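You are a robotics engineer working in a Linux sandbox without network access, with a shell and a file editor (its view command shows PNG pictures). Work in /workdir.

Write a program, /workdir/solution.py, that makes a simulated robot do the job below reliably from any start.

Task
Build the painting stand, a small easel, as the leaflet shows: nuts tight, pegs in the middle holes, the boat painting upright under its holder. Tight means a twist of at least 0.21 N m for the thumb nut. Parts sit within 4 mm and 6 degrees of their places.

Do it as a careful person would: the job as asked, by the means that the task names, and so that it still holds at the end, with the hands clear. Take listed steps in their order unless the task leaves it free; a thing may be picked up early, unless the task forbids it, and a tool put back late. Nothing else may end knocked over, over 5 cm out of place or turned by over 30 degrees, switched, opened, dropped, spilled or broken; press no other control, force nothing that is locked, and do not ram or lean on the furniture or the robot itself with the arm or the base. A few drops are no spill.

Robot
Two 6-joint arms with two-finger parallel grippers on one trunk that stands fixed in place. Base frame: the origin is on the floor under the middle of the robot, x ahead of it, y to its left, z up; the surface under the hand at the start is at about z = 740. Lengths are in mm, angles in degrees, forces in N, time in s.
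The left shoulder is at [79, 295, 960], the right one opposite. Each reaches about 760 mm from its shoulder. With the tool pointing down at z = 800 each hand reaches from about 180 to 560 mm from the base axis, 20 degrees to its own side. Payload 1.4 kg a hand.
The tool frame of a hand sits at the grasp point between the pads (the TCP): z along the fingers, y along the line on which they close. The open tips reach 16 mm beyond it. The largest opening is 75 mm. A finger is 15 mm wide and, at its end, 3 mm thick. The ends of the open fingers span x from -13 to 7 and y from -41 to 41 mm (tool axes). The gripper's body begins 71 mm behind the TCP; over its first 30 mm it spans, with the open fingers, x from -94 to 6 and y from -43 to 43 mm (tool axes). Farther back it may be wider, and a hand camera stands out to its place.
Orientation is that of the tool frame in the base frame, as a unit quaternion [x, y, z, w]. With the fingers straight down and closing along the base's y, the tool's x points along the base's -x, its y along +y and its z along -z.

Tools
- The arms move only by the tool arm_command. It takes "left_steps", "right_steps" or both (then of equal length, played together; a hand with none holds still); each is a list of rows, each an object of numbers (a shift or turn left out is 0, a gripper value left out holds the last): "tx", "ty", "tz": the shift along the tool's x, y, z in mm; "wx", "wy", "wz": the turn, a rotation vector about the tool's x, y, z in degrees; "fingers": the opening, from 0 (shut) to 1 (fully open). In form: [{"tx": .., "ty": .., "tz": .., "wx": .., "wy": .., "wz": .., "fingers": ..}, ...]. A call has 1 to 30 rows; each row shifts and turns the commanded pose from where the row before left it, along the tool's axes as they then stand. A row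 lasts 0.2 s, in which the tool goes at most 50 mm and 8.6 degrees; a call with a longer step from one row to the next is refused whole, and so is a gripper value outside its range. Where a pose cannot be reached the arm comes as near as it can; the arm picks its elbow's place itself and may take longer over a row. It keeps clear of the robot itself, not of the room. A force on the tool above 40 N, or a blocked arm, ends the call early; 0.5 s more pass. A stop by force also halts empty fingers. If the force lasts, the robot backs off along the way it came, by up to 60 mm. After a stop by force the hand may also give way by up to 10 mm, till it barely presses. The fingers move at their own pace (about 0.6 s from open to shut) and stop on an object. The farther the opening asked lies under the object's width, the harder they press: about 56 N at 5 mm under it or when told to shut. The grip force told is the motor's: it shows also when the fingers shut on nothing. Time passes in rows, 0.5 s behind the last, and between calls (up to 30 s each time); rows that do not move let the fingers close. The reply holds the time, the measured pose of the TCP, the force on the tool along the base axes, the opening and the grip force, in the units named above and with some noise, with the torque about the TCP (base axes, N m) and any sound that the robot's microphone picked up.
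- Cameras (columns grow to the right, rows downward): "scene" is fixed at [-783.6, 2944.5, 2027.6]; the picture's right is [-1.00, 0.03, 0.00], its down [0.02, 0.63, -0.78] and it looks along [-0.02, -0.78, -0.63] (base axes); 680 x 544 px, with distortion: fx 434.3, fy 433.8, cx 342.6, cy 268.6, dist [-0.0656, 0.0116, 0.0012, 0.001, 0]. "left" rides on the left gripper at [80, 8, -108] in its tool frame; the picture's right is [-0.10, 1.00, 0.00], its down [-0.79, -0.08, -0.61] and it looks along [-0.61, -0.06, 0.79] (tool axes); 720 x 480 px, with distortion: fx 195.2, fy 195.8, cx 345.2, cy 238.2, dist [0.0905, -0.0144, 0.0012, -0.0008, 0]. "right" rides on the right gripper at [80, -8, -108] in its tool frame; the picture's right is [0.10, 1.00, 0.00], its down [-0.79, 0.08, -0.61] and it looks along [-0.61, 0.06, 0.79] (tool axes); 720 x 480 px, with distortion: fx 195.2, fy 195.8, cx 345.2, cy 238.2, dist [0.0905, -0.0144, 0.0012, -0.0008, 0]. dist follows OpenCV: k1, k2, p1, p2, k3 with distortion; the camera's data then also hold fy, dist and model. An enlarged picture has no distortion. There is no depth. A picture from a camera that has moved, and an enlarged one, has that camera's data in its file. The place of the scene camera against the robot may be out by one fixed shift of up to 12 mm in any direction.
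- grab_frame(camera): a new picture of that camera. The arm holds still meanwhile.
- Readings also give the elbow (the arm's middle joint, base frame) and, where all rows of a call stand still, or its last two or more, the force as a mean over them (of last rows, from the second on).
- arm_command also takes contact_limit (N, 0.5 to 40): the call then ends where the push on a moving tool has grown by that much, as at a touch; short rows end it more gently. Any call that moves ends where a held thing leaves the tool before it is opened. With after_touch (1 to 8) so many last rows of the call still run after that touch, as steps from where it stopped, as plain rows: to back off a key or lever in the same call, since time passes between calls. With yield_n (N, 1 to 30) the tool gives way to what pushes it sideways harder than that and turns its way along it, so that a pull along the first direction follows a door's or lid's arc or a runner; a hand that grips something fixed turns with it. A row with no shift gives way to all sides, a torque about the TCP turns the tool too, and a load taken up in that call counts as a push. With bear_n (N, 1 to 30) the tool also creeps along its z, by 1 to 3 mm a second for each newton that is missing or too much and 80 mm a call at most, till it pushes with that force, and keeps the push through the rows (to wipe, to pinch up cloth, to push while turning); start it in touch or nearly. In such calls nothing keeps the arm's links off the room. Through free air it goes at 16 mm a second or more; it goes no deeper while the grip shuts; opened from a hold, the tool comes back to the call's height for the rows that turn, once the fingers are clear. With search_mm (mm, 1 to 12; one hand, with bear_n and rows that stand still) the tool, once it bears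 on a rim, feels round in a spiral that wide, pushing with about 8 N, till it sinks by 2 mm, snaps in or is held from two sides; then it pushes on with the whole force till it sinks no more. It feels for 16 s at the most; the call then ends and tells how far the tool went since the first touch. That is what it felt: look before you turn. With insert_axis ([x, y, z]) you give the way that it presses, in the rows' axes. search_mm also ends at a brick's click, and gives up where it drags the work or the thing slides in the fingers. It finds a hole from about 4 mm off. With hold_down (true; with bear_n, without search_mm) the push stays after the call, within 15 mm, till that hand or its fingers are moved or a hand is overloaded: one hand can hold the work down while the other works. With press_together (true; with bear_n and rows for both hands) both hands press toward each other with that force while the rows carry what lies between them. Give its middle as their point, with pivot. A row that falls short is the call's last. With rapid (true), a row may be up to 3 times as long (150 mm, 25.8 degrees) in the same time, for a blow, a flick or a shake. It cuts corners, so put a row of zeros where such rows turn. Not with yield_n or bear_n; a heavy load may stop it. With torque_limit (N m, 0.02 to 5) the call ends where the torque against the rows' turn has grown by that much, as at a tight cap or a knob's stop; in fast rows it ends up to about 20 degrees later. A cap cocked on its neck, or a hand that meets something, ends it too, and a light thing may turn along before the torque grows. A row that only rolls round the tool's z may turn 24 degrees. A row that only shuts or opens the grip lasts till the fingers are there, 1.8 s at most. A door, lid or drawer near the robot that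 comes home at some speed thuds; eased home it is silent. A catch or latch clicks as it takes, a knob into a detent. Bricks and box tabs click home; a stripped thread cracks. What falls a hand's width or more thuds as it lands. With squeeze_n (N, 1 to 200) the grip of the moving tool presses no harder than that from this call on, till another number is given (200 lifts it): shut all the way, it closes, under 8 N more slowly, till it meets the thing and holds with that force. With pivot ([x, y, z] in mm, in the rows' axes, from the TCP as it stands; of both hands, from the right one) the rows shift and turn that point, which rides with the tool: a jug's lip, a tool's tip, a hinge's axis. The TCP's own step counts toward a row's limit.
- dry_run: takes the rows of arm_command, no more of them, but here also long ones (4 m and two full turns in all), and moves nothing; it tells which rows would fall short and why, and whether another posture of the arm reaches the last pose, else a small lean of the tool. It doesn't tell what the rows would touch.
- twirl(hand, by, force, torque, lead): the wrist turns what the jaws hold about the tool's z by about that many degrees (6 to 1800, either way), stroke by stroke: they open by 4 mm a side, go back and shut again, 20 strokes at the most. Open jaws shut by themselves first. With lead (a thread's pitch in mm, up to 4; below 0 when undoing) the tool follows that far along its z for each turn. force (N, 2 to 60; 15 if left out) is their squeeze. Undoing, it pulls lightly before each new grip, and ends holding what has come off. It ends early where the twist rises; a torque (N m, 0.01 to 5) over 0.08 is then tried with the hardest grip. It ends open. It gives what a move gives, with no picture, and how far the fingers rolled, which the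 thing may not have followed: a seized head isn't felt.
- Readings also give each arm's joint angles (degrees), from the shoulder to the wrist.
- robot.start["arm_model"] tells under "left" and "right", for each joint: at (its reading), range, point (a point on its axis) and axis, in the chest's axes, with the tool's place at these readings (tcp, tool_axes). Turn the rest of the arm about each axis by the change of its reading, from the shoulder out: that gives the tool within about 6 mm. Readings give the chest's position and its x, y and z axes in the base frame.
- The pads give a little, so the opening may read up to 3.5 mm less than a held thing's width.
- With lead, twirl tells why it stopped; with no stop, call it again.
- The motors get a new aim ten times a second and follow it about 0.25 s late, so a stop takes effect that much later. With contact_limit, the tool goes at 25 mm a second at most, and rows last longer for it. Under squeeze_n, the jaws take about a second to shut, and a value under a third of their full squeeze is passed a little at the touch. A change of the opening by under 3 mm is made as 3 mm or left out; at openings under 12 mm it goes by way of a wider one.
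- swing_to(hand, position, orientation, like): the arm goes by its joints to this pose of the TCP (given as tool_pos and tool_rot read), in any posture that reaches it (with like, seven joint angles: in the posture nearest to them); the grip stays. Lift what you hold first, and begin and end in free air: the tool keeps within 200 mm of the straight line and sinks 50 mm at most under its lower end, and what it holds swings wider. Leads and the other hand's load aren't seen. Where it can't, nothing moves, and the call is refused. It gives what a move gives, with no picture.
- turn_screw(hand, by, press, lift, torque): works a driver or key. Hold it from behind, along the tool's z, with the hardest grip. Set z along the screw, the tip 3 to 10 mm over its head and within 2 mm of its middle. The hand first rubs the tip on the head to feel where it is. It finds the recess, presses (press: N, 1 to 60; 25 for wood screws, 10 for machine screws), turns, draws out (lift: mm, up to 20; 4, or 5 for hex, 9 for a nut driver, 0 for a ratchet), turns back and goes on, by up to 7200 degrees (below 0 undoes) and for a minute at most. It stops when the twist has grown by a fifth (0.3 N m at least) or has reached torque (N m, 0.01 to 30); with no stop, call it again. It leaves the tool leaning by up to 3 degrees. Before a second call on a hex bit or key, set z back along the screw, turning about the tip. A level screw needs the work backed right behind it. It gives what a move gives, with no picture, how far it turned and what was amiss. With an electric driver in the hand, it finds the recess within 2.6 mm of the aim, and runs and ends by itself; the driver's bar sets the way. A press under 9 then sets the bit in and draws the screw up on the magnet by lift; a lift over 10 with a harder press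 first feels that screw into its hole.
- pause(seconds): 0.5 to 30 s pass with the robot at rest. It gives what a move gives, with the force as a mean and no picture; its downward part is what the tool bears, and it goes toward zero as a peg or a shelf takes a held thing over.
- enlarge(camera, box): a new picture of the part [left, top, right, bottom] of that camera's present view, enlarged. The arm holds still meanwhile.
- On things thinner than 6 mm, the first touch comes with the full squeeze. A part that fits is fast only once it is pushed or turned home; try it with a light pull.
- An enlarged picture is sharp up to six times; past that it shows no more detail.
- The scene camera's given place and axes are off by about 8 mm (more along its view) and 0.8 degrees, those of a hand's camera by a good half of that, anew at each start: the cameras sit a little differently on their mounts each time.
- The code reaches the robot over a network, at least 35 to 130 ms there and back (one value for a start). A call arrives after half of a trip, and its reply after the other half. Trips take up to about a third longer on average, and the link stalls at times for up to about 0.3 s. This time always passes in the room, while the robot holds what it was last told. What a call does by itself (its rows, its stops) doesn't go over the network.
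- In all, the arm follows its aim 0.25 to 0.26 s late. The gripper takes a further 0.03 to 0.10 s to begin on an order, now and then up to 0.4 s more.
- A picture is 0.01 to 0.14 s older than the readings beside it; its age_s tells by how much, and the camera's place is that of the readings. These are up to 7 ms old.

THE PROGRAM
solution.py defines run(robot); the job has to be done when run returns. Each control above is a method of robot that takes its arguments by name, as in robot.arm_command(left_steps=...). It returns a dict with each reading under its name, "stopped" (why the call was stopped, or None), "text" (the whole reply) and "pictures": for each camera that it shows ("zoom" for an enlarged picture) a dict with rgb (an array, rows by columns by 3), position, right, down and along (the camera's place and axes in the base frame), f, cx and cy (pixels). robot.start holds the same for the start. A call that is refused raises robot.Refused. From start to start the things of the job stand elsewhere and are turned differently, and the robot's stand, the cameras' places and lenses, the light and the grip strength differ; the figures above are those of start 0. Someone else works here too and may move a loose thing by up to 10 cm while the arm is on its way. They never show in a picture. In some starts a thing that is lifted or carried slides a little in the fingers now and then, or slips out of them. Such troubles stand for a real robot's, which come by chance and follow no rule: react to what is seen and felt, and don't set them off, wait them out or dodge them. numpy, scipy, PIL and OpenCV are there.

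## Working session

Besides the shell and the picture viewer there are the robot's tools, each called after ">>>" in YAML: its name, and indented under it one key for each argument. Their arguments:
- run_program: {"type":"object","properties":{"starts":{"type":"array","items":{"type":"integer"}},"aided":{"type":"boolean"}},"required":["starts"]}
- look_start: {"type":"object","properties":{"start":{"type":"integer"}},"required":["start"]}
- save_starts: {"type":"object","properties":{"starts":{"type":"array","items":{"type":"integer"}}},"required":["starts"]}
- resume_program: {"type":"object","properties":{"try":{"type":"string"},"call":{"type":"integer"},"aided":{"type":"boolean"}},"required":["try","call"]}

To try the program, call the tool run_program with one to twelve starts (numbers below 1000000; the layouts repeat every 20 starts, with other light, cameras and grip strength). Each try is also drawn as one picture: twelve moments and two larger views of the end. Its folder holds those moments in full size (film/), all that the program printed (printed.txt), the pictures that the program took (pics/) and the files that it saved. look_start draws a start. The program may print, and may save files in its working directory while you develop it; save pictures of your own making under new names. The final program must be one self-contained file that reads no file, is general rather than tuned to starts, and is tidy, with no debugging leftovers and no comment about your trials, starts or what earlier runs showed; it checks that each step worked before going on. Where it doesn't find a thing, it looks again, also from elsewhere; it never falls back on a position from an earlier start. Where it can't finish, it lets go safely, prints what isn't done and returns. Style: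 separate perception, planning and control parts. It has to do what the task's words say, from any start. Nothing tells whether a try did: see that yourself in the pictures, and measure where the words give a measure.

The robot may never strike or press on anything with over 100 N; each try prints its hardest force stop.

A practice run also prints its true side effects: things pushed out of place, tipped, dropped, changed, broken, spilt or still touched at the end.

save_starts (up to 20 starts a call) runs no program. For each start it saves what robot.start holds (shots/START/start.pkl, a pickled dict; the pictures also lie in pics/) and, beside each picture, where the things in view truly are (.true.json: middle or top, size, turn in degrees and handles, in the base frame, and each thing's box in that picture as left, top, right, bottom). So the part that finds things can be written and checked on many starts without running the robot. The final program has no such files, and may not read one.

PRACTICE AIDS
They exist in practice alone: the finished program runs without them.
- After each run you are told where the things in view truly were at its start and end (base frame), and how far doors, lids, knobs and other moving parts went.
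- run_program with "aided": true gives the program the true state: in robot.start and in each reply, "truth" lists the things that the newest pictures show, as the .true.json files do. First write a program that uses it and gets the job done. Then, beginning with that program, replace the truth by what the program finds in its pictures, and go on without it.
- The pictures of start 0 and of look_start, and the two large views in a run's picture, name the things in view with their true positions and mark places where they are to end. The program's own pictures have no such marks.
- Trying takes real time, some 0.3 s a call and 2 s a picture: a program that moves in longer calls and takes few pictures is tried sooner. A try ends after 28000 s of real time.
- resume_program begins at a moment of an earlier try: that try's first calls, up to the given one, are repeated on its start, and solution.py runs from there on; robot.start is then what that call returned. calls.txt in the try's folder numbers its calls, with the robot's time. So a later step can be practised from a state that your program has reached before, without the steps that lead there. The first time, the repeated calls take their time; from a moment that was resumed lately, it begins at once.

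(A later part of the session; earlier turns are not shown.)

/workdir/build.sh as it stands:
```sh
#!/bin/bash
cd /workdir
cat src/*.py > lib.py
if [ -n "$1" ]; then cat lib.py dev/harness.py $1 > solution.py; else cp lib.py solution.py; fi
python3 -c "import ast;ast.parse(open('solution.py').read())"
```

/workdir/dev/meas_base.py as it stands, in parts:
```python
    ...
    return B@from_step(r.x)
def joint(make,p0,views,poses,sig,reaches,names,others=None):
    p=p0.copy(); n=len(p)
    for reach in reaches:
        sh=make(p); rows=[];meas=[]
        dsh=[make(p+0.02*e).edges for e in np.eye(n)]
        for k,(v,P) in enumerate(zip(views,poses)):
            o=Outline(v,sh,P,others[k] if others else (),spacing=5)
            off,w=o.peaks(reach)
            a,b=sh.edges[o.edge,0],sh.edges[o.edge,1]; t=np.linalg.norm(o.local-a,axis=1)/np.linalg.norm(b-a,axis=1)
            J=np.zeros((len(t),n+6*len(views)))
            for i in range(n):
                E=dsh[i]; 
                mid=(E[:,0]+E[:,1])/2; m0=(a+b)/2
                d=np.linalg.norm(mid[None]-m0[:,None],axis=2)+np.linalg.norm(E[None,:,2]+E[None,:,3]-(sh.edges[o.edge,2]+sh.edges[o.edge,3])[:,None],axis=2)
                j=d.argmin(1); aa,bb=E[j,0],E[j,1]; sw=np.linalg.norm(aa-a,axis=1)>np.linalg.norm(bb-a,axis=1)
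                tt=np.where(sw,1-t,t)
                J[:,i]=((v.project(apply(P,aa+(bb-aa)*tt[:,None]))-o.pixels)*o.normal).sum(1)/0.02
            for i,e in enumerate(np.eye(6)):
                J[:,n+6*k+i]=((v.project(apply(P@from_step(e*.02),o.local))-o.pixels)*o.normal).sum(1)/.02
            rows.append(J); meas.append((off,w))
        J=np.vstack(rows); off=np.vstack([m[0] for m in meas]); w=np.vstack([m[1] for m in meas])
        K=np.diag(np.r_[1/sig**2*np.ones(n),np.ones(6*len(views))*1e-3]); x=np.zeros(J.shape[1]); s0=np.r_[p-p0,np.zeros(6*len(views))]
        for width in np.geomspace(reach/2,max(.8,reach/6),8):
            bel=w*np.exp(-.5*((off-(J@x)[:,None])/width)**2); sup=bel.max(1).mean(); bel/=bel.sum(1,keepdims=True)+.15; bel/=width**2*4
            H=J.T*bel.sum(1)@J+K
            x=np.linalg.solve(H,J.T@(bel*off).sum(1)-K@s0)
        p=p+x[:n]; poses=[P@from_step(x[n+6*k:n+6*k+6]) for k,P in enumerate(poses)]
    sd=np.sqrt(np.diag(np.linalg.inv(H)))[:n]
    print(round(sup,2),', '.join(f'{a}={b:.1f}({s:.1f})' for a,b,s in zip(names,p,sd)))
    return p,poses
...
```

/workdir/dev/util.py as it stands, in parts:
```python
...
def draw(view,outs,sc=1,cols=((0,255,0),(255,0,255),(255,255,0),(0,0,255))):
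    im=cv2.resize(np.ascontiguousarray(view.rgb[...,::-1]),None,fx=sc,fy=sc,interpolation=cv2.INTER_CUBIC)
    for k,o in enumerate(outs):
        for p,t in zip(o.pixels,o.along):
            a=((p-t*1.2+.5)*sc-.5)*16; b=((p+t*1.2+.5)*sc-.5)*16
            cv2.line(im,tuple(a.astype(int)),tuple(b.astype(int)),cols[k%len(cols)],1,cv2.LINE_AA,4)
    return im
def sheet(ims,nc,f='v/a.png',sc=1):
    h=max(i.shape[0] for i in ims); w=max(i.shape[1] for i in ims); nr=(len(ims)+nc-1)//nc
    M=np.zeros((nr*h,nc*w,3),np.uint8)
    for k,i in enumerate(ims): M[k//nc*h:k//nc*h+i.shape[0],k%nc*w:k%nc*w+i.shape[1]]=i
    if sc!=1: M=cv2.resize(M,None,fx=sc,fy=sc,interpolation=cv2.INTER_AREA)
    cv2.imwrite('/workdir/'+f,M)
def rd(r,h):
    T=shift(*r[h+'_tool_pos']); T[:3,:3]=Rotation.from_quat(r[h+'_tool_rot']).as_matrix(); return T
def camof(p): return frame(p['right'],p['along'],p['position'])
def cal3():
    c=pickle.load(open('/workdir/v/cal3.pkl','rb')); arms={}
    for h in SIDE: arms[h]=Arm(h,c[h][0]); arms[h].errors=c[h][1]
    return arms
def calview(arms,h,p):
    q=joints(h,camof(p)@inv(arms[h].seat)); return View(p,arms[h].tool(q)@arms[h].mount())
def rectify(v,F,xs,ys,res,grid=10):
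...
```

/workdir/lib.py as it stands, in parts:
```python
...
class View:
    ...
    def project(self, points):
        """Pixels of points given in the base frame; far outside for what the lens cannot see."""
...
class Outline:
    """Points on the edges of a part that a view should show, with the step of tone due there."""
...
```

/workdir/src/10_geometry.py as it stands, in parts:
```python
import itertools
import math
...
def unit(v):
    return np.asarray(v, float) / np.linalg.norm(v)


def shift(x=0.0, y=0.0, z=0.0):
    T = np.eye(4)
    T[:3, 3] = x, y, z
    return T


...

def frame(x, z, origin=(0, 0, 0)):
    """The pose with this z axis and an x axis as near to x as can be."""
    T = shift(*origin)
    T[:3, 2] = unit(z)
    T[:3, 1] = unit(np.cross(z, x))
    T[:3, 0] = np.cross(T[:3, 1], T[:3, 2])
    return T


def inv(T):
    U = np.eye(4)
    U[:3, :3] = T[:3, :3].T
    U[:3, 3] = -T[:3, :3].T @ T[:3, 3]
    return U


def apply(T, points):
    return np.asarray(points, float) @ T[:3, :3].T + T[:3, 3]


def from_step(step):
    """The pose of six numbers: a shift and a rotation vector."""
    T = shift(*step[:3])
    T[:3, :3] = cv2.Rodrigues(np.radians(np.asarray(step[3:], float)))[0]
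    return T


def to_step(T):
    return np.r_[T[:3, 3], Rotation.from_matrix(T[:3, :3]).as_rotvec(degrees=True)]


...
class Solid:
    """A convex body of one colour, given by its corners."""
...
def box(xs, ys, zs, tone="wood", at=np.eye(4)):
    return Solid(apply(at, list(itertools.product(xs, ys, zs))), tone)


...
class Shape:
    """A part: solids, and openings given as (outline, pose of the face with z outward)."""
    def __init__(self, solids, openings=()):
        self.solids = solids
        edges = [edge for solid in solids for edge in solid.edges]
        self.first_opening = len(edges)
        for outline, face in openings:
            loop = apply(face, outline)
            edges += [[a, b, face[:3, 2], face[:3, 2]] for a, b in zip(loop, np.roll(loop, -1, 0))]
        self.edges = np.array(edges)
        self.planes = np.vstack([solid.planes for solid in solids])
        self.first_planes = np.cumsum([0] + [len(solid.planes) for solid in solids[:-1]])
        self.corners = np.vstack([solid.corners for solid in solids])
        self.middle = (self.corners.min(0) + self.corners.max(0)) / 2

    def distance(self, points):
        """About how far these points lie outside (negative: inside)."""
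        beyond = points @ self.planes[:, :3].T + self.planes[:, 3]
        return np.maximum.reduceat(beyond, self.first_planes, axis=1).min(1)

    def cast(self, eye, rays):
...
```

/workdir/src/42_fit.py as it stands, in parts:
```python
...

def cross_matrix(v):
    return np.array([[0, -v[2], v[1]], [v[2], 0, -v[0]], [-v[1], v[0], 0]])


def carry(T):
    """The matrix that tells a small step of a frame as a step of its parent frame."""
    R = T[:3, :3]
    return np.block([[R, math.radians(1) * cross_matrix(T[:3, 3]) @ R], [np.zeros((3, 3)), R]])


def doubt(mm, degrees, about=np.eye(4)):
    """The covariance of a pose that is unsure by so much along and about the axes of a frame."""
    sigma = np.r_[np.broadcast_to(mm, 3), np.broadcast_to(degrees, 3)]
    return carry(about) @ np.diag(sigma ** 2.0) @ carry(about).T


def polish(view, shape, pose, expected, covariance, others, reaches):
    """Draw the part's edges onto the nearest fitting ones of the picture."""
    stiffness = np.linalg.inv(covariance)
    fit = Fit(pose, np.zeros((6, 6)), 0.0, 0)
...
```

View /workdir/v/a.png

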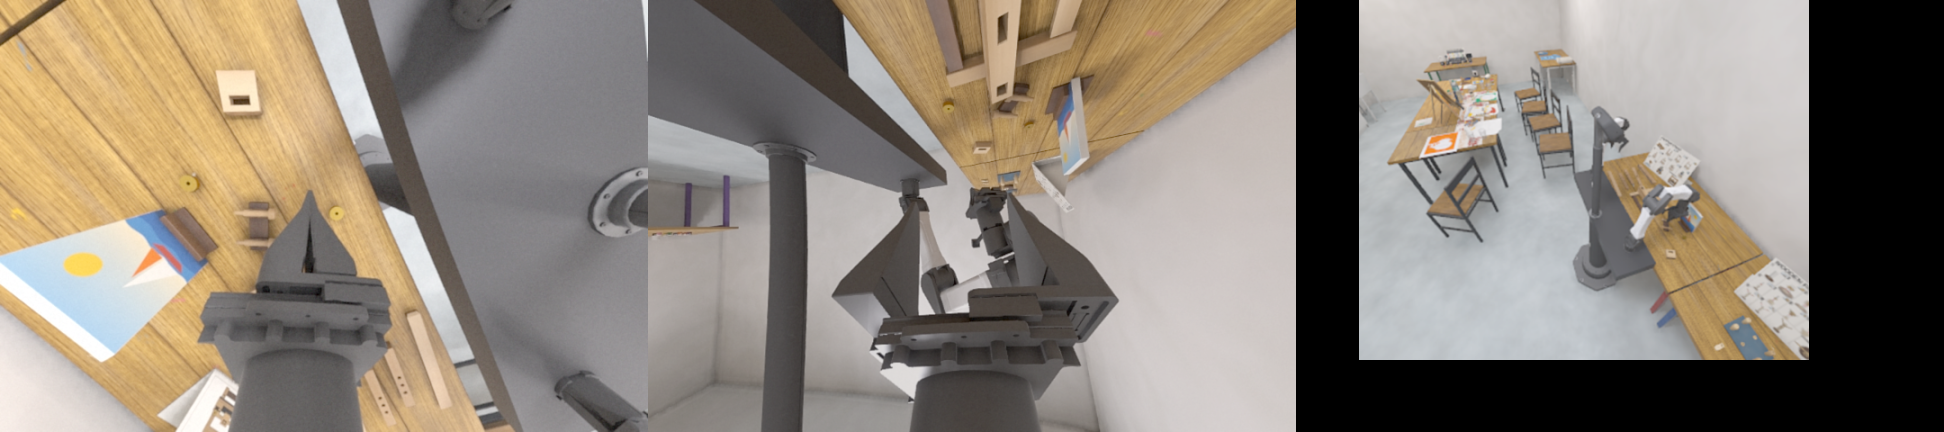

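```bash
cd /workdir && python3 - <<'E'
s=open('src/10_geometry.py').read()
a=s.index('def shift('); b=s.index('def frame(')
s=s[:a]+'''def cross_matrix(v):
    return np.array([[0, -v[2], v[1]], [v[2], 0, -v[0]], [-v[1], v[0], 0]])


def shift(x=0.0, y=0.0, z=0.0):
    """A shift; arrays give a stack of poses, here and in what follows."""
    T = np.zeros(np.broadcast(x, y, z).shape + (4, 4)) + np.eye(4)
    T[..., 0, 3], T[..., 1, 3], T[..., 2, 3] = x, y, z
    return T


def turn(axis, degrees):
    K = np.zeros((4, 4))
    K[:3, :3] = cross_matrix(unit(axis))
    angle = np.radians(degrees)[..., None, None]
    return np.eye(4) + np.sin(angle) * K + (1 - np.cos(angle)) * (K @ K)


'''+s[b:]
a=s.index('def inv('); b=s.index('def from_step(')
s=s[:a]+'''def inv(T):
    return np.linalg.inv(T)


def apply(T, points):
    points = np.asarray(points, float)
    origin = T[..., None, :3, 3] if T.ndim > 2 and points.ndim > 1 else T[..., :3, 3]
    return points @ np.swapaxes(T[..., :3, :3], -1, -2) + origin


def about(T, motion):
    """A motion that is given in the axes of the frame T, told in those of its parent."""
    return T @ motion @ inv(T)


'''+s[b:]
s=s.replace('''        self.middle = (self.corners.min(0) + self.corners.max(0)) / 2

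    def distance(self, points):
        """About how far these points lie outside (negative: inside)."""
        beyond = points @ self.planes[:, :3].T + self.planes[:, 3]
        return np.maximum.reduceat(beyond, self.first_planes, axis=1).min(1)
''','''        self.size = np.ptp(self.corners, axis=0)
        self.middle = self.corners.min(0) + self.size / 2
        along = np.vstack([np.linspace(a, b, int(np.linalg.norm(b - a) / 12) + 2) for a, b, _, _ in edges])
        self.skin = along[np.unique(np.round(along / 6), axis=0, return_index=True)[1]]

    def distance(self, points, reach=100.0):
        """About how far these points lie outside (negative: inside); rough beyond reach."""
        distance = np.linalg.norm(np.maximum(np.abs(points - self.middle) - self.size / 2, 0), axis=-1)
        near = distance < reach
        beyond = points[near] @ self.planes[:, :3].T + self.planes[:, 3]
        beyond = np.maximum.reduceat(beyond, self.first_planes, axis=1).min(1)
        distance[near] = np.where(distance[near] > 0, np.maximum(beyond, distance[near]), beyond)
        return distance
''')
open('src/10_geometry.py','w').write(s)
s=open('src/42_fit.py').read()
a=s.index('def cross_matrix('); b=s.index('def carry(')
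s=s[:a]+s[b:]
s=s.replace('def doubt(mm, degrees, about=np.eye(4)):','def doubt(mm, degrees, axes=np.eye(4)):').replace('carry(about) @ np.diag(sigma ** 2.0) @ carry(about).T','carry(axes) @ np.diag(sigma ** 2.0) @ carry(axes).T')
open('src/42_fit.py','w').write(s)
E
cat > src/30_arm.py <<'E'


# =============================================================================
# The robot's build
# =============================================================================

SIDE = {"left": 1, "right": -1}
LIMITS = np.array([[-148, -88, 26, -88, 2, -118], [173, 118, 175, 88, 178, 118]], float)
UPPER_ARM, FOREARM, WRIST, HAND = 264.0, (245.0, 60.0), 74.0, (44.0, 166.3)
WIDEST = 75.0
PAD = np.array([-1.0, 0.0, 8.0])                 # the middle of the pads, in the tool frame
DOWN = turn(Y, 180)
TRUNK = Shape([box((-300, 162), (-440, 440), (790, 859), "robot"), box((-80, 60), (-60, 60), (859, 1800), "robot"),
               *(box((15, 108), (y - 45, y + 45), (859, 1000), "robot") for y in (-300, 300))])

# Balls (x, y, z, radius) that cover the upper arm, forearm, wrist, palm, gripper and one finger.
LINK_BALLS = [np.array(balls, float) for balls in (
    [(0, 0, 150, 48), (0, 0, 210, 48), (0, 0, 264, 54)],
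    [(x, 0, 60, 44) for x in (35, 90, 140, 190)] + [(245, 0, 60, 50)],
    [(0, 0, -35, 40), (50, 0, -25, 40), (62, 0, -74, 42)],
    [(0, 0, 0, 40)],
    [(x, y, -82, 22) for x in (-78, -55, -33, -10) for y in (-27, 0, 27)]
    + [(-44, 0, -110, 35), (-44, 0, -138, 35), (10, 0, -124, 22), (45, 0, -124, 24), (86, 0, -121, 30)])]
FINGER_BALLS = np.array([
    (4.5, 1.5, 13.5, 2.5), (1, 1.5, 13.5, 2.5), (-3.5, 1.5, 13.5, 2.5), (4, 2.5, 7, 3), (-3, 2.5, 7, 3), (-10, 2.5, 6, 3),
    (3, 3.5, -1, 4), (-7, 3.5, -1, 4), (-18, 3.5, -2, 4), (2, 6, -11, 6), (-12, 6, -11, 6), (-26, 6, -13, 6),
    (-1, 9, -24, 9), (-20, 9, -24, 9), (-39, 9, -27, 9), (-5, 13, -41, 13), (-30, 13, -41, 13), (-55, 13, -44, 12),
    (-7, 16, -58, 15), (-32, 16, -58, 15), (-57, 16, -58, 15), (-83, 15, -58, 14)])


def tool_pose(position, yaw=0.0, pitch=0.0, roll=0.0):
    """A hand that points down, raised by pitch toward the heading yaw, and rolled."""
    return shift(*position) @ turn(Z, yaw) @ turn(Y, -np.asarray(pitch)) @ DOWN @ turn(Z, roll)


def links(side, q):
    """The frames of shoulder, elbow, wrist, palm and TCP at these six joint angles."""
    q = np.moveaxis(q, -1, 0)
    shoulder = shift(60, 300 * side, 960) @ turn(Z, -side * q[0]) @ shift(20) @ turn(Y, q[1])
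    elbow = shoulder @ shift(z=UPPER_ARM) @ turn(Y, q[2] - 90)
    wrist = elbow @ shift(FOREARM[0], 0, FOREARM[1]) @ turn(Y, q[3] - 90)
    palm = wrist @ shift(z=-WRIST) @ turn(X, side * (q[4] - 90))
    return shoulder, elbow, wrist, palm, palm @ turn(Z, side * q[5]) @ (shift(-HAND[0], 0, -HAND[1]) @ DOWN)


def joints(side, tool):
    """The joint angles, elbow up, that give this pose of the TCP; beyond reach the elbow is straight."""
    palm = apply(tool, (-HAND[0], 0, -HAND[1])) - (60, 300 * side, 960)
    yaw = np.arctan2(palm[..., 1], palm[..., 0])
    turned = turn(Z, -np.degrees(yaw)) @ tool
    pitch = np.arctan2(turned[..., 0, 2], -turned[..., 2, 2])
    sway = np.arcsin(np.clip(turned[..., 1, 2], -1, 1))
    far = np.hypot(palm[..., 0], palm[..., 1]) - 20 - WRIST * np.sin(pitch)
    high = palm[..., 2] + WRIST * np.cos(pitch)
    a, b = UPPER_ARM, math.hypot(*FOREARM)
    c = np.clip(np.hypot(far, high), 30, a + b - 1e-6)
    lift = np.arctan2(far, high) - np.arccos((a * a + c * c - b * b) / (2 * a * c))
    bend = np.pi - np.arccos((a * a + b * b - c * c) / (2 * a * b)) + math.atan2(FOREARM[1], FOREARM[0])
    roll = np.arctan2(turned[..., 1, 0], turned[..., 1, 1])
    return np.degrees(np.stack([-side * yaw, lift, bend, np.pi - pitch - lift - bend,
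                                np.pi / 2 + side * sway, -side * roll], -1))


def leeway(q):
    """Degrees between a posture and the nearest joint limit or the stretched elbow."""
    return np.minimum(q - LIMITS[0], LIMITS[1] - q).min(-1)


def balls(frames, opening, load=np.zeros((0, 3))):
    """Centres and radii of balls that cover an arm and the points of its load (tool frame)."""
    finger = FINGER_BALLS + (0, opening / 2, 0, 0)
    sets = [*LINK_BALLS, np.vstack([finger, finger * (1, -1, 1, 1), np.c_[load, np.zeros(len(load))]])]
    return (np.concatenate([apply(T, own[:, :3]) for T, own in zip([*frames, frames[-1]], sets)], -2),
            np.concatenate([own[:, 3] for own in sets]))


@functools.lru_cache(maxsize=None)
def gripper(opening):
    """The gripper's shape, as far as it hides things from a camera."""
    sections = [(16, -5, 7, 3), (-25, -47, 7, 16), (-48, -95, 7, 27), (-66, -95, 7, 28)]
    finger = np.array([(x, opening / 2 + y, z) for z, x0, x1, thick in sections for x in (x0, x1) for y in (0, thick)])
    return Shape([Solid(finger, "robot"), Solid(finger * (1, -1, 1), "robot"),
                  box((-94, 6), (-43, 43), (-88, -58), "robot"), box((-74, -14), (-30, 30), (-200, -88), "robot")])
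E
sed -i 's/^import itertools/import functools\nimport itertools/' src/10_geometry.py
cat > src/44_estimate.py <<'E'


# =============================================================================
# Perception: where the hands and the things truly are, from all sightings
# =============================================================================

class Arm:
    """The true pose of a hand at given readings. Its errors are learnt from pictures:
    joint zeros, the stand's shift and tilt, the joints' give under weight, the camera's seat."""

    USUAL = np.r_[np.zeros(11), 0.05, 0.03, 0.35, 0.8, 0.0, np.zeros(6)]
    SPREAD = np.r_[1.0, 1.0, 1.5, 3.0, 3.0, 3.0, 12, 12, 12, 0.8, 0.8, 0.04, 0.06, 0.3, 0.5, 0.7, 3, 3, 5, 0.5, 0.5, 0.5]
    WEIGHTS = np.array([0.0137, 0.0098, 0.0044, 0.0039, 0.0078])
    CENTRES = [(0, 0, 130), (120, 0, 55), (0, 0, -50), (0, 0, -10), (-25, 0, -95)]

    def __init__(self, side, seat):
        self.side, self.seat = side, seat
        self.root = shift(60, 300 * side, 960)
        self.errors = self.USUAL.copy()
        self.q = np.zeros(6)

    def axes(self, frames):
        """A point on the axis of each joint but the first, and its direction."""
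        shoulder, elbow, wrist, palm = frames[:4]
        ways = [T[..., :3, 1] for T in (shoulder, elbow, wrist)] + [self.side * palm[..., :3, k] for k in (0, 2)]
        return np.stack([T[..., :3, 3] for T in (shoulder, elbow, wrist, palm, palm)], -2), np.stack(ways, -2)

    def torques(self, q):
        """Gravity's torque in N m on all joints but the first."""
        frames = links(self.side, q)
        points, ways = self.axes(frames)
        beyond = np.triu(np.ones((5, 5))) * self.WEIGHTS
        centres = np.stack([apply(T, centre) for T, centre in zip(frames, self.CENTRES)], -2)
        levers = beyond @ centres - beyond.sum(1)[:, None] * points
        return levers[..., 0] * ways[..., 1] - levers[..., 1] * ways[..., 0]

    def stand(self):
        return about(self.root, from_step(np.r_[self.errors[6:11], 0]))

    def skew(self, torques):
        """By how much the joints truly stand off their readings."""
        return self.errors[:6] + np.insert(self.errors[11:16] * torques, 0, 0, axis=-1)

    def frames(self, q):
        stand = self.stand()
        return [stand @ T for T in links(self.side, q + self.skew(self.torques(q)))]

    def tool(self, q=None):
        return self.frames(self.q if q is None else q)[-1]

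    def mount(self):
        """The camera's pose in the tool frame."""
        return self.seat @ from_step(self.errors[16:])

    def solve(self, tool):
        """The joint readings at which the hand truly has this pose."""
        true = joints(self.side, inv(self.stand()) @ tool)
        q = true - self.skew(self.torques(true - self.errors[:6]))
        return np.where(true[..., 2:3] < 16, true, q)

    def slopes(self, q, torques):
        """The tool's pose, and its steps (base frame) for a unit of each error."""
        stand, frames = self.stand(), links(self.side, q + self.skew(torques))
        points, ways = self.axes(frames)
        points, ways = np.vstack([self.root[:3, 3], points]), np.vstack([-self.side * Z, ways])
        screws = carry(stand) @ np.c_[np.radians(np.cross(points, ways)), ways].T
        return stand @ frames[-1], np.hstack([screws, carry(stand @ self.root)[:, :5], screws[:, 1:] * torques,
                                              np.zeros((6, 6))])

    def camera_slopes(self, q, torques):
        tool, slopes = self.slopes(q, torques)
        camera = tool @ self.mount()
        slopes[:, 16:] = carry(camera)
        return camera, slopes


class Place:
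    """Where something rests, in the base frame or in the tool frame of the arm that carries it,
    with what was known of that before it was seen."""

    def __init__(self, pose, covariance, carrier=None):
        self.pose = self.guess = pose
        self.covariance = self.guess_covariance = covariance
        self.carrier = carrier


class Sighting:
    """A fit, kept as the pose of a place in the camera's frame, with the arms' readings."""

    def __init__(self, arm, view, fit, place):
        self.arm, self.place = arm, place
        self.postures = {a: (a.q, a.torques(a.q)) for a in (arm, place.carrier) if a}
        self.seen = inv(view.pose) @ fit.pose
        shake = doubt(0.05, 0.03) if place.carrier is arm else doubt(0.4, 0.1, inv(self.seen) @ shift(z=130))
        self.weight = np.linalg.solve(np.eye(6) + fit.information @ shake, fit.information)

    def miss(self):
        """By what step this misses its place, and how that changes with the errors of each arm."""
        camera, slopes = self.arm.camera_slopes(*self.postures[self.arm])
        pose, slopes, carrier = self.place.pose, {self.arm: slopes}, self.place.carrier
        if carrier:
            tool, carried = carrier.slopes(*self.postures[carrier])
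            pose, slopes[carrier] = tool @ pose, slopes.get(carrier, 0) - carried
        back = inv(pose)
        return to_step(back @ camera @ self.seen), {arm: carry(back) @ own for arm, own in slopes.items()}


class Estimator:
    """Least squares over both arms' errors and all places."""

    def __init__(self, arms):
        n = len(Arm.SPREAD)
        self.spans = {arm: np.arange(n * k, n * k + n) for k, arm in enumerate(arms)}
        self.covariance = np.diag(np.tile(Arm.SPREAD, len(self.spans)) ** 2)
        self.sightings = []

    def camera_doubt(self, arm, q, pose):
        """The covariance, in steps of this pose, that the arm's errors give to a thing seen there."""
        slopes = carry(inv(pose)) @ arm.camera_slopes(q, arm.torques(q))[1]
        return slopes @ self.covariance[np.ix_(self.spans[arm], self.spans[arm])] @ slopes.T

    def update(self, rounds=2):
        places = list(dict.fromkeys(sighting.place for sighting in self.sightings))
        n = len(self.spans) * len(Arm.SPREAD)
        spans = {place: np.arange(6) + n + 6 * k for k, place in enumerate(places)}
        for _ in range(rounds):
            normal, pull = np.zeros((n + 6 * len(places),) * 2), np.zeros(n + 6 * len(places))
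            for arm, span in self.spans.items():
                normal[span, span], pull[span] = Arm.SPREAD ** -2, (Arm.USUAL - arm.errors) / Arm.SPREAD ** 2
            for place, span in spans.items():
                stiffness = np.linalg.inv(place.guess_covariance)
                normal[np.ix_(span, span)], pull[span] = stiffness, stiffness @ to_step(inv(place.pose) @ place.guess)
            for sighting in self.sightings:
                miss, slopes = sighting.miss()
                columns = np.concatenate([*(self.spans[arm] for arm in slopes), spans[sighting.place]])
                slopes = np.hstack([*slopes.values(), -np.eye(6)])
                weight = sighting.weight / (1 + miss @ sighting.weight @ miss / 25)
                normal[np.ix_(columns, columns)] += slopes.T @ weight @ slopes
                pull[columns] -= slopes.T @ weight @ miss
            self.covariance = np.linalg.inv(normal)
            step = self.covariance @ pull
            for arm, span in self.spans.items():
                arm.errors = arm.errors + step[span]
            for place, span in spans.items():
                place.pose, place.covariance = place.pose @ from_step(step[span]), self.covariance[np.ix_(span, span)]
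E
./build.sh; python3 - <<'E'
import re
s=open('/workdir/dev/util.py').read()
s=s.replace("arms[h]=Arm(h,c[h][0])","arms[h]=Arm(SIDE[h],c[h][0])").replace("q=joints(h,camof(p)","q=joints(SIDE[h],camof(p)")
open('/workdir/dev/util.py','w').write(s)
E
cat > dev/m4.py <<'E'
from util import *
arms=cal3(); log=pickle.load(open('runs/007_start3/log.pkl','rb'))
q=np.random.default_rng(0).uniform(LIMITS[0]*.6+LIMITS[1]*.4,LIMITS[0]*.3+LIMITS[1]*.7,(2000,6))
for s in (1,-1): print(np.abs(joints(s,links(s,q)[-1])-q).max(1).round(3).__gt__(.01).mean())
a=arms['left']; t=time.time(); T=a.tool(q); q2=a.solve(T); print(time.time()-t,np.median(np.abs(q2-q),0))
ims=[]
for i in (6,8,10):
    h,tag,r,p=log[i]; v=calview(arms,h,p); ql=joints(1,rd(r,'left'))
    c,rad=balls(arms['left'].frames(ql),75)
    im=np.ascontiguousarray((255*(v.rgb[...,::-1]/255.)**.6).astype(np.uint8))
    for x,k in zip(c,rad):
        cv2.circle(im,tuple(int(u) for u in v.project(x)),int(k*v.f[0]/((x-v.pose[:3,3])@v.pose[:3,2])),(0,255,0),1)
    ims.append(im)
for i in (0,1,5):
    h,tag,r,p=log[i]; v=calview(arms,h,p); T=v.pose@inv(arms[h].mount())
    ims.append(draw(v,[Outline(v,gripper(r[h+'_grip_width']),T)]))
sheet(ims,3,sc=.9)
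E
python3 dev/m4.py
```

```text
0.0
0.0
0.00950312614440918 [0. 0. 0. 0. 0. 0.]
```

View /workdir/v/a.png

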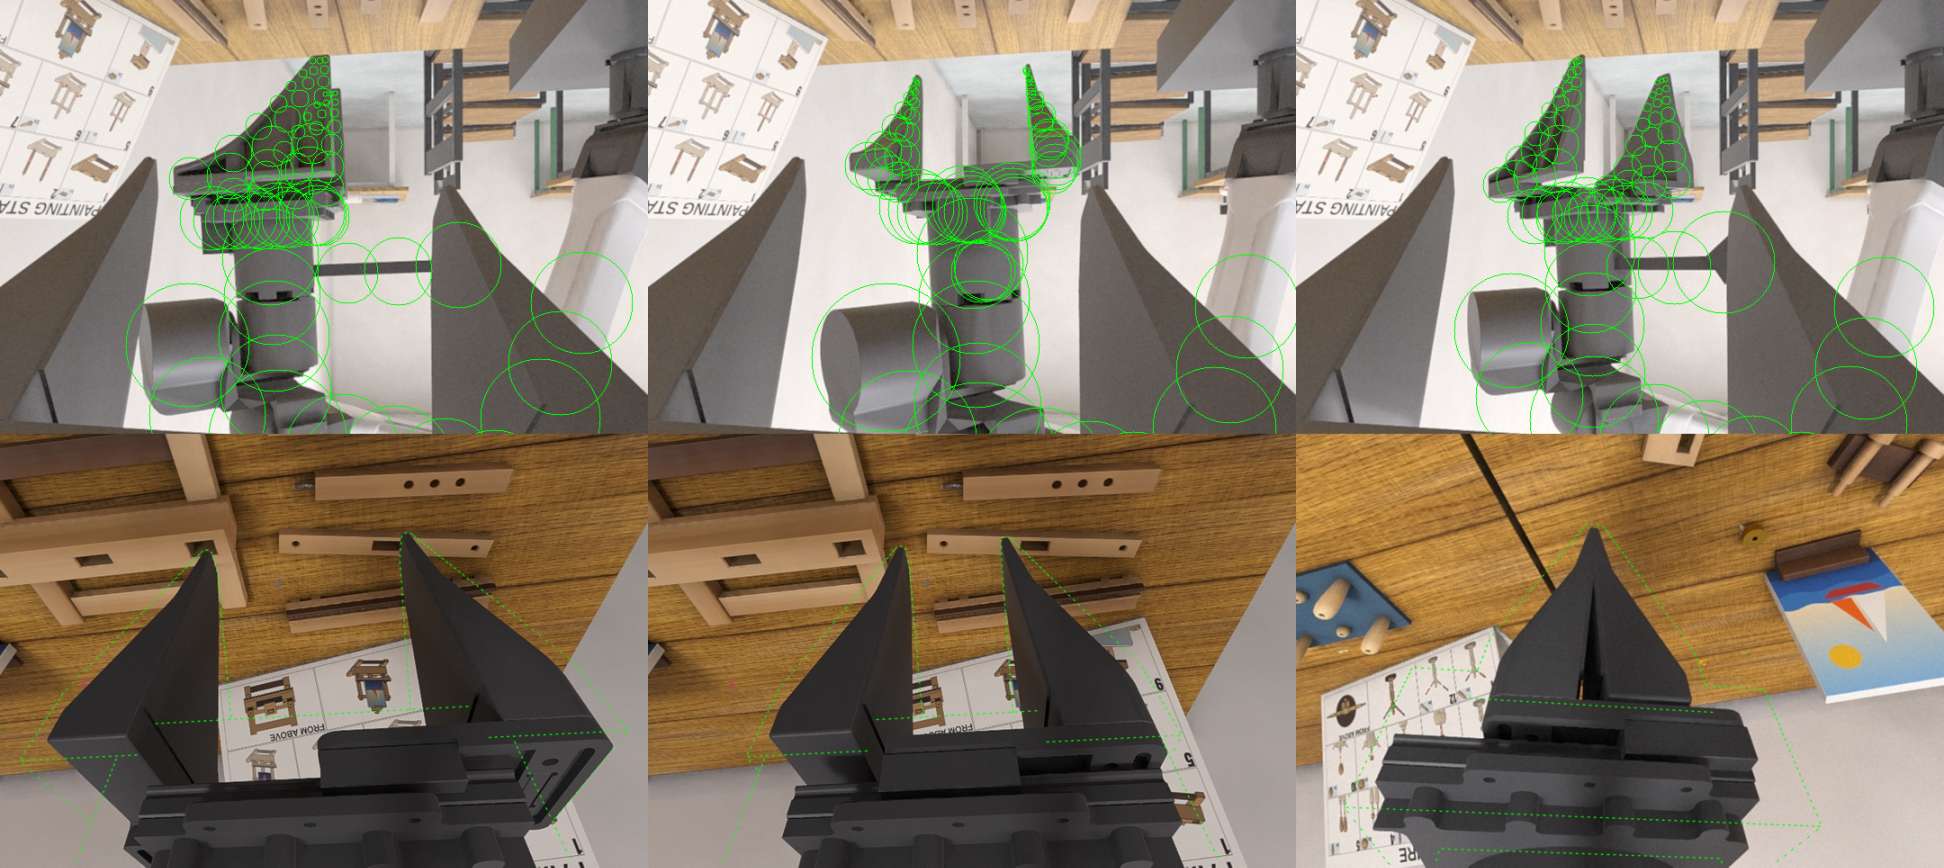

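```bash
cd /workdir && cat > dev/m5.py <<'E'
from util import *
arms=cal3(); log=pickle.load(open('runs/007_start3/log.pkl','rb'))
ims=[]
for i in range(6):
    h,tag,r,p=log[i]; v=calview(arms,h,p); T=v.pose@inv(arms[h].mount()); print(r[h+'_grip_width'])
    F=T@shift(7)@frame(Y,X)
    im=rectify(v,F,(-62,62),(-45,25),5,5)
    ims.append(im)
sheet(ims,3)
E
python3 dev/m5.py
```

```text
74.9
37.8
0.0
74.9
37.8
0.0
```

View /workdir/v/a.png

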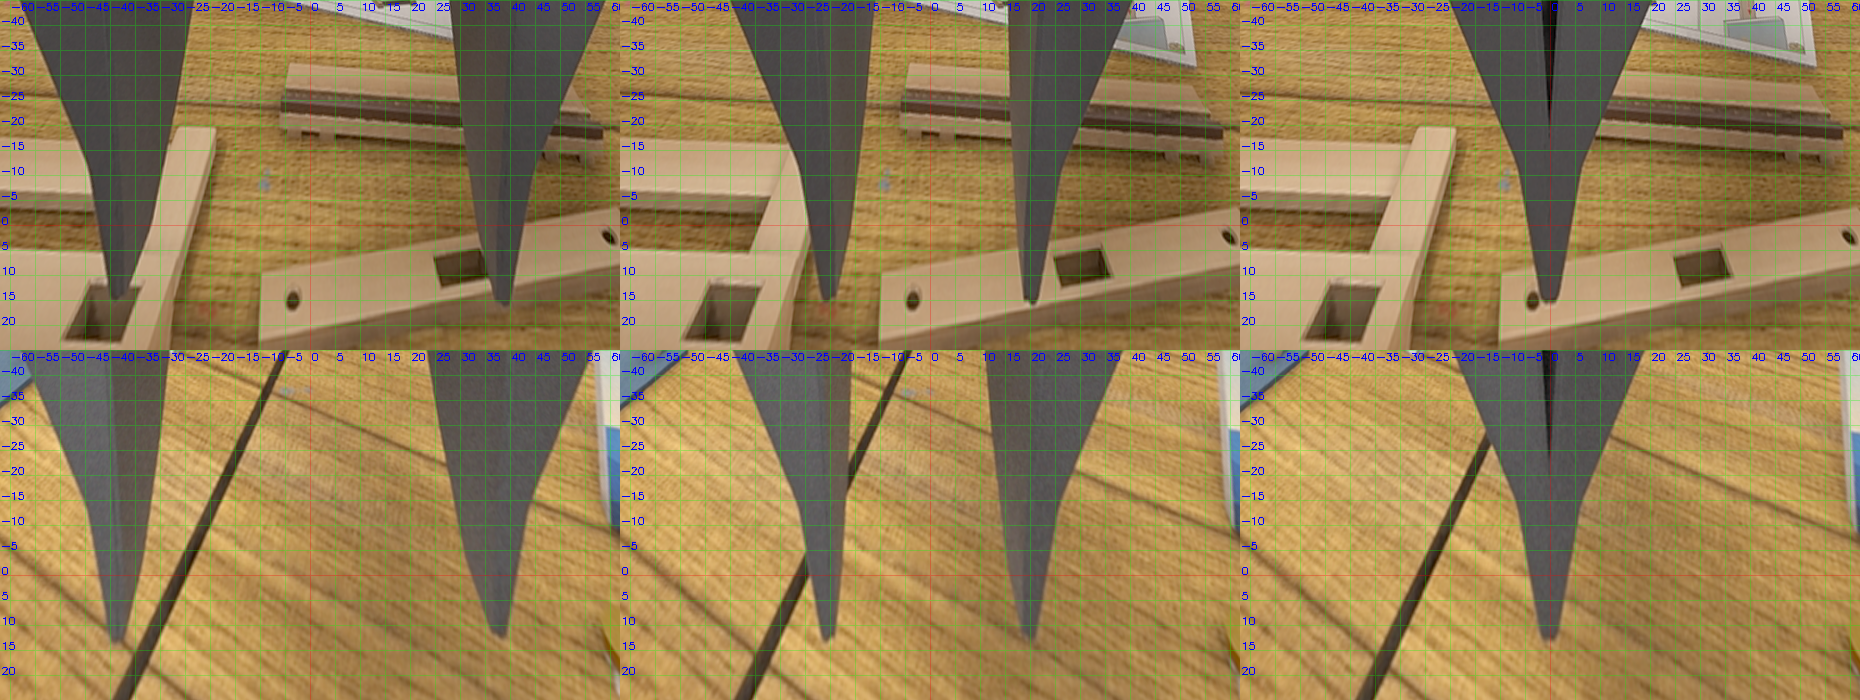

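```bash
cd /workdir && sed -i 's/def joint(make,p0,views,poses,sig,reaches,names,others=None):/def joint(make,p0,views,poses,sig,reaches,names,others=None,damp=np.ones(6)*1e-3):/; s/np.ones(6\*len(views))\*1e-3\])/np.tile(damp,len(views))])/' dev/meas_base.py && cat > dev/m5.py <<'E'
from meas_base import *
arms=cal3(); log=pickle.load(open('runs/007_start3/log.pkl','rb'))
def mk(w):
  def f(p):
    t0,t1,z1,t2,x0,x1,x2,i2=p
    sec=[(16,x0,0,t0),(z1,x1,0,t1),(-48,x2,i2,t2)]
    S=[]
    for a,b in zip(sec,sec[1:]):
        P=np.array([(x,w/2+y,z) for z,xx,y0,y1 in (a,b) for x in(xx,7) for y in(y0,y1)])
        S+=[Solid(P,'robot'),Solid(P*(1,-1,1),'robot')]
    return Shape(S)
  return f
ims=[]
p0=np.array([1.9,6.2,-11,20,-3,-32,-75,1.5])
for idx,w in (((0,3),75),((1,4),37.8)):
    V=[calview(arms,log[i][0],log[i][3]) for i in idx]; P=[v.pose@inv(arms[log[i][0]].mount()) for v,i in zip(V,idx)]
    oth=[[(Shape([box((-100,12),(-90,90),(-90,-44),'robot')]),T)] for T in P]
    p,Q=joint(mk(w),p0,V,P,np.array([1,1,2,2,3,4,6,1.]),[10,8,6,5,4,3,3],'t0,t1,z1,t2,x0,x1,x2,i2'.split(','),oth,np.array([.5,.5,.5,300,300,300]))
    for a,b in zip(P,Q): print(to_step(inv(a)@b))
    ims+=[draw(v,[Outline(v,mk(w)(p),T,o)],1.3) for v,T,o in zip(V,Q,oth)]
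sheet(ims,2)
E
python3 dev/m5.py
```

```text
0.47 t0=2.3(0.2), t1=5.9(0.2), z1=-8.1(0.5), t2=21.4(0.3), x0=-5.1(0.8), x1=-23.7(0.8), x2=-74.2(5.9), i2=2.7(0.2)
[ 0.09 -0.05  0.47  0.26 -0.02 -0.19]
[-0.41 -0.44 -1.74 -0.05  0.    0.08]
0.48 t0=1.8(0.2), t1=6.1(0.2), z1=-10.6(0.7), t2=21.0(0.3), x0=-5.0(1.3), x1=-25.3(1.4), x2=-74.9(6.0), i2=2.6(0.2)
[ 1.73  0.03 -0.59  0.18 -0.   -0.1 ]
[ 0.97 -0.46 -2.35  0.02 -0.    0.05]
```

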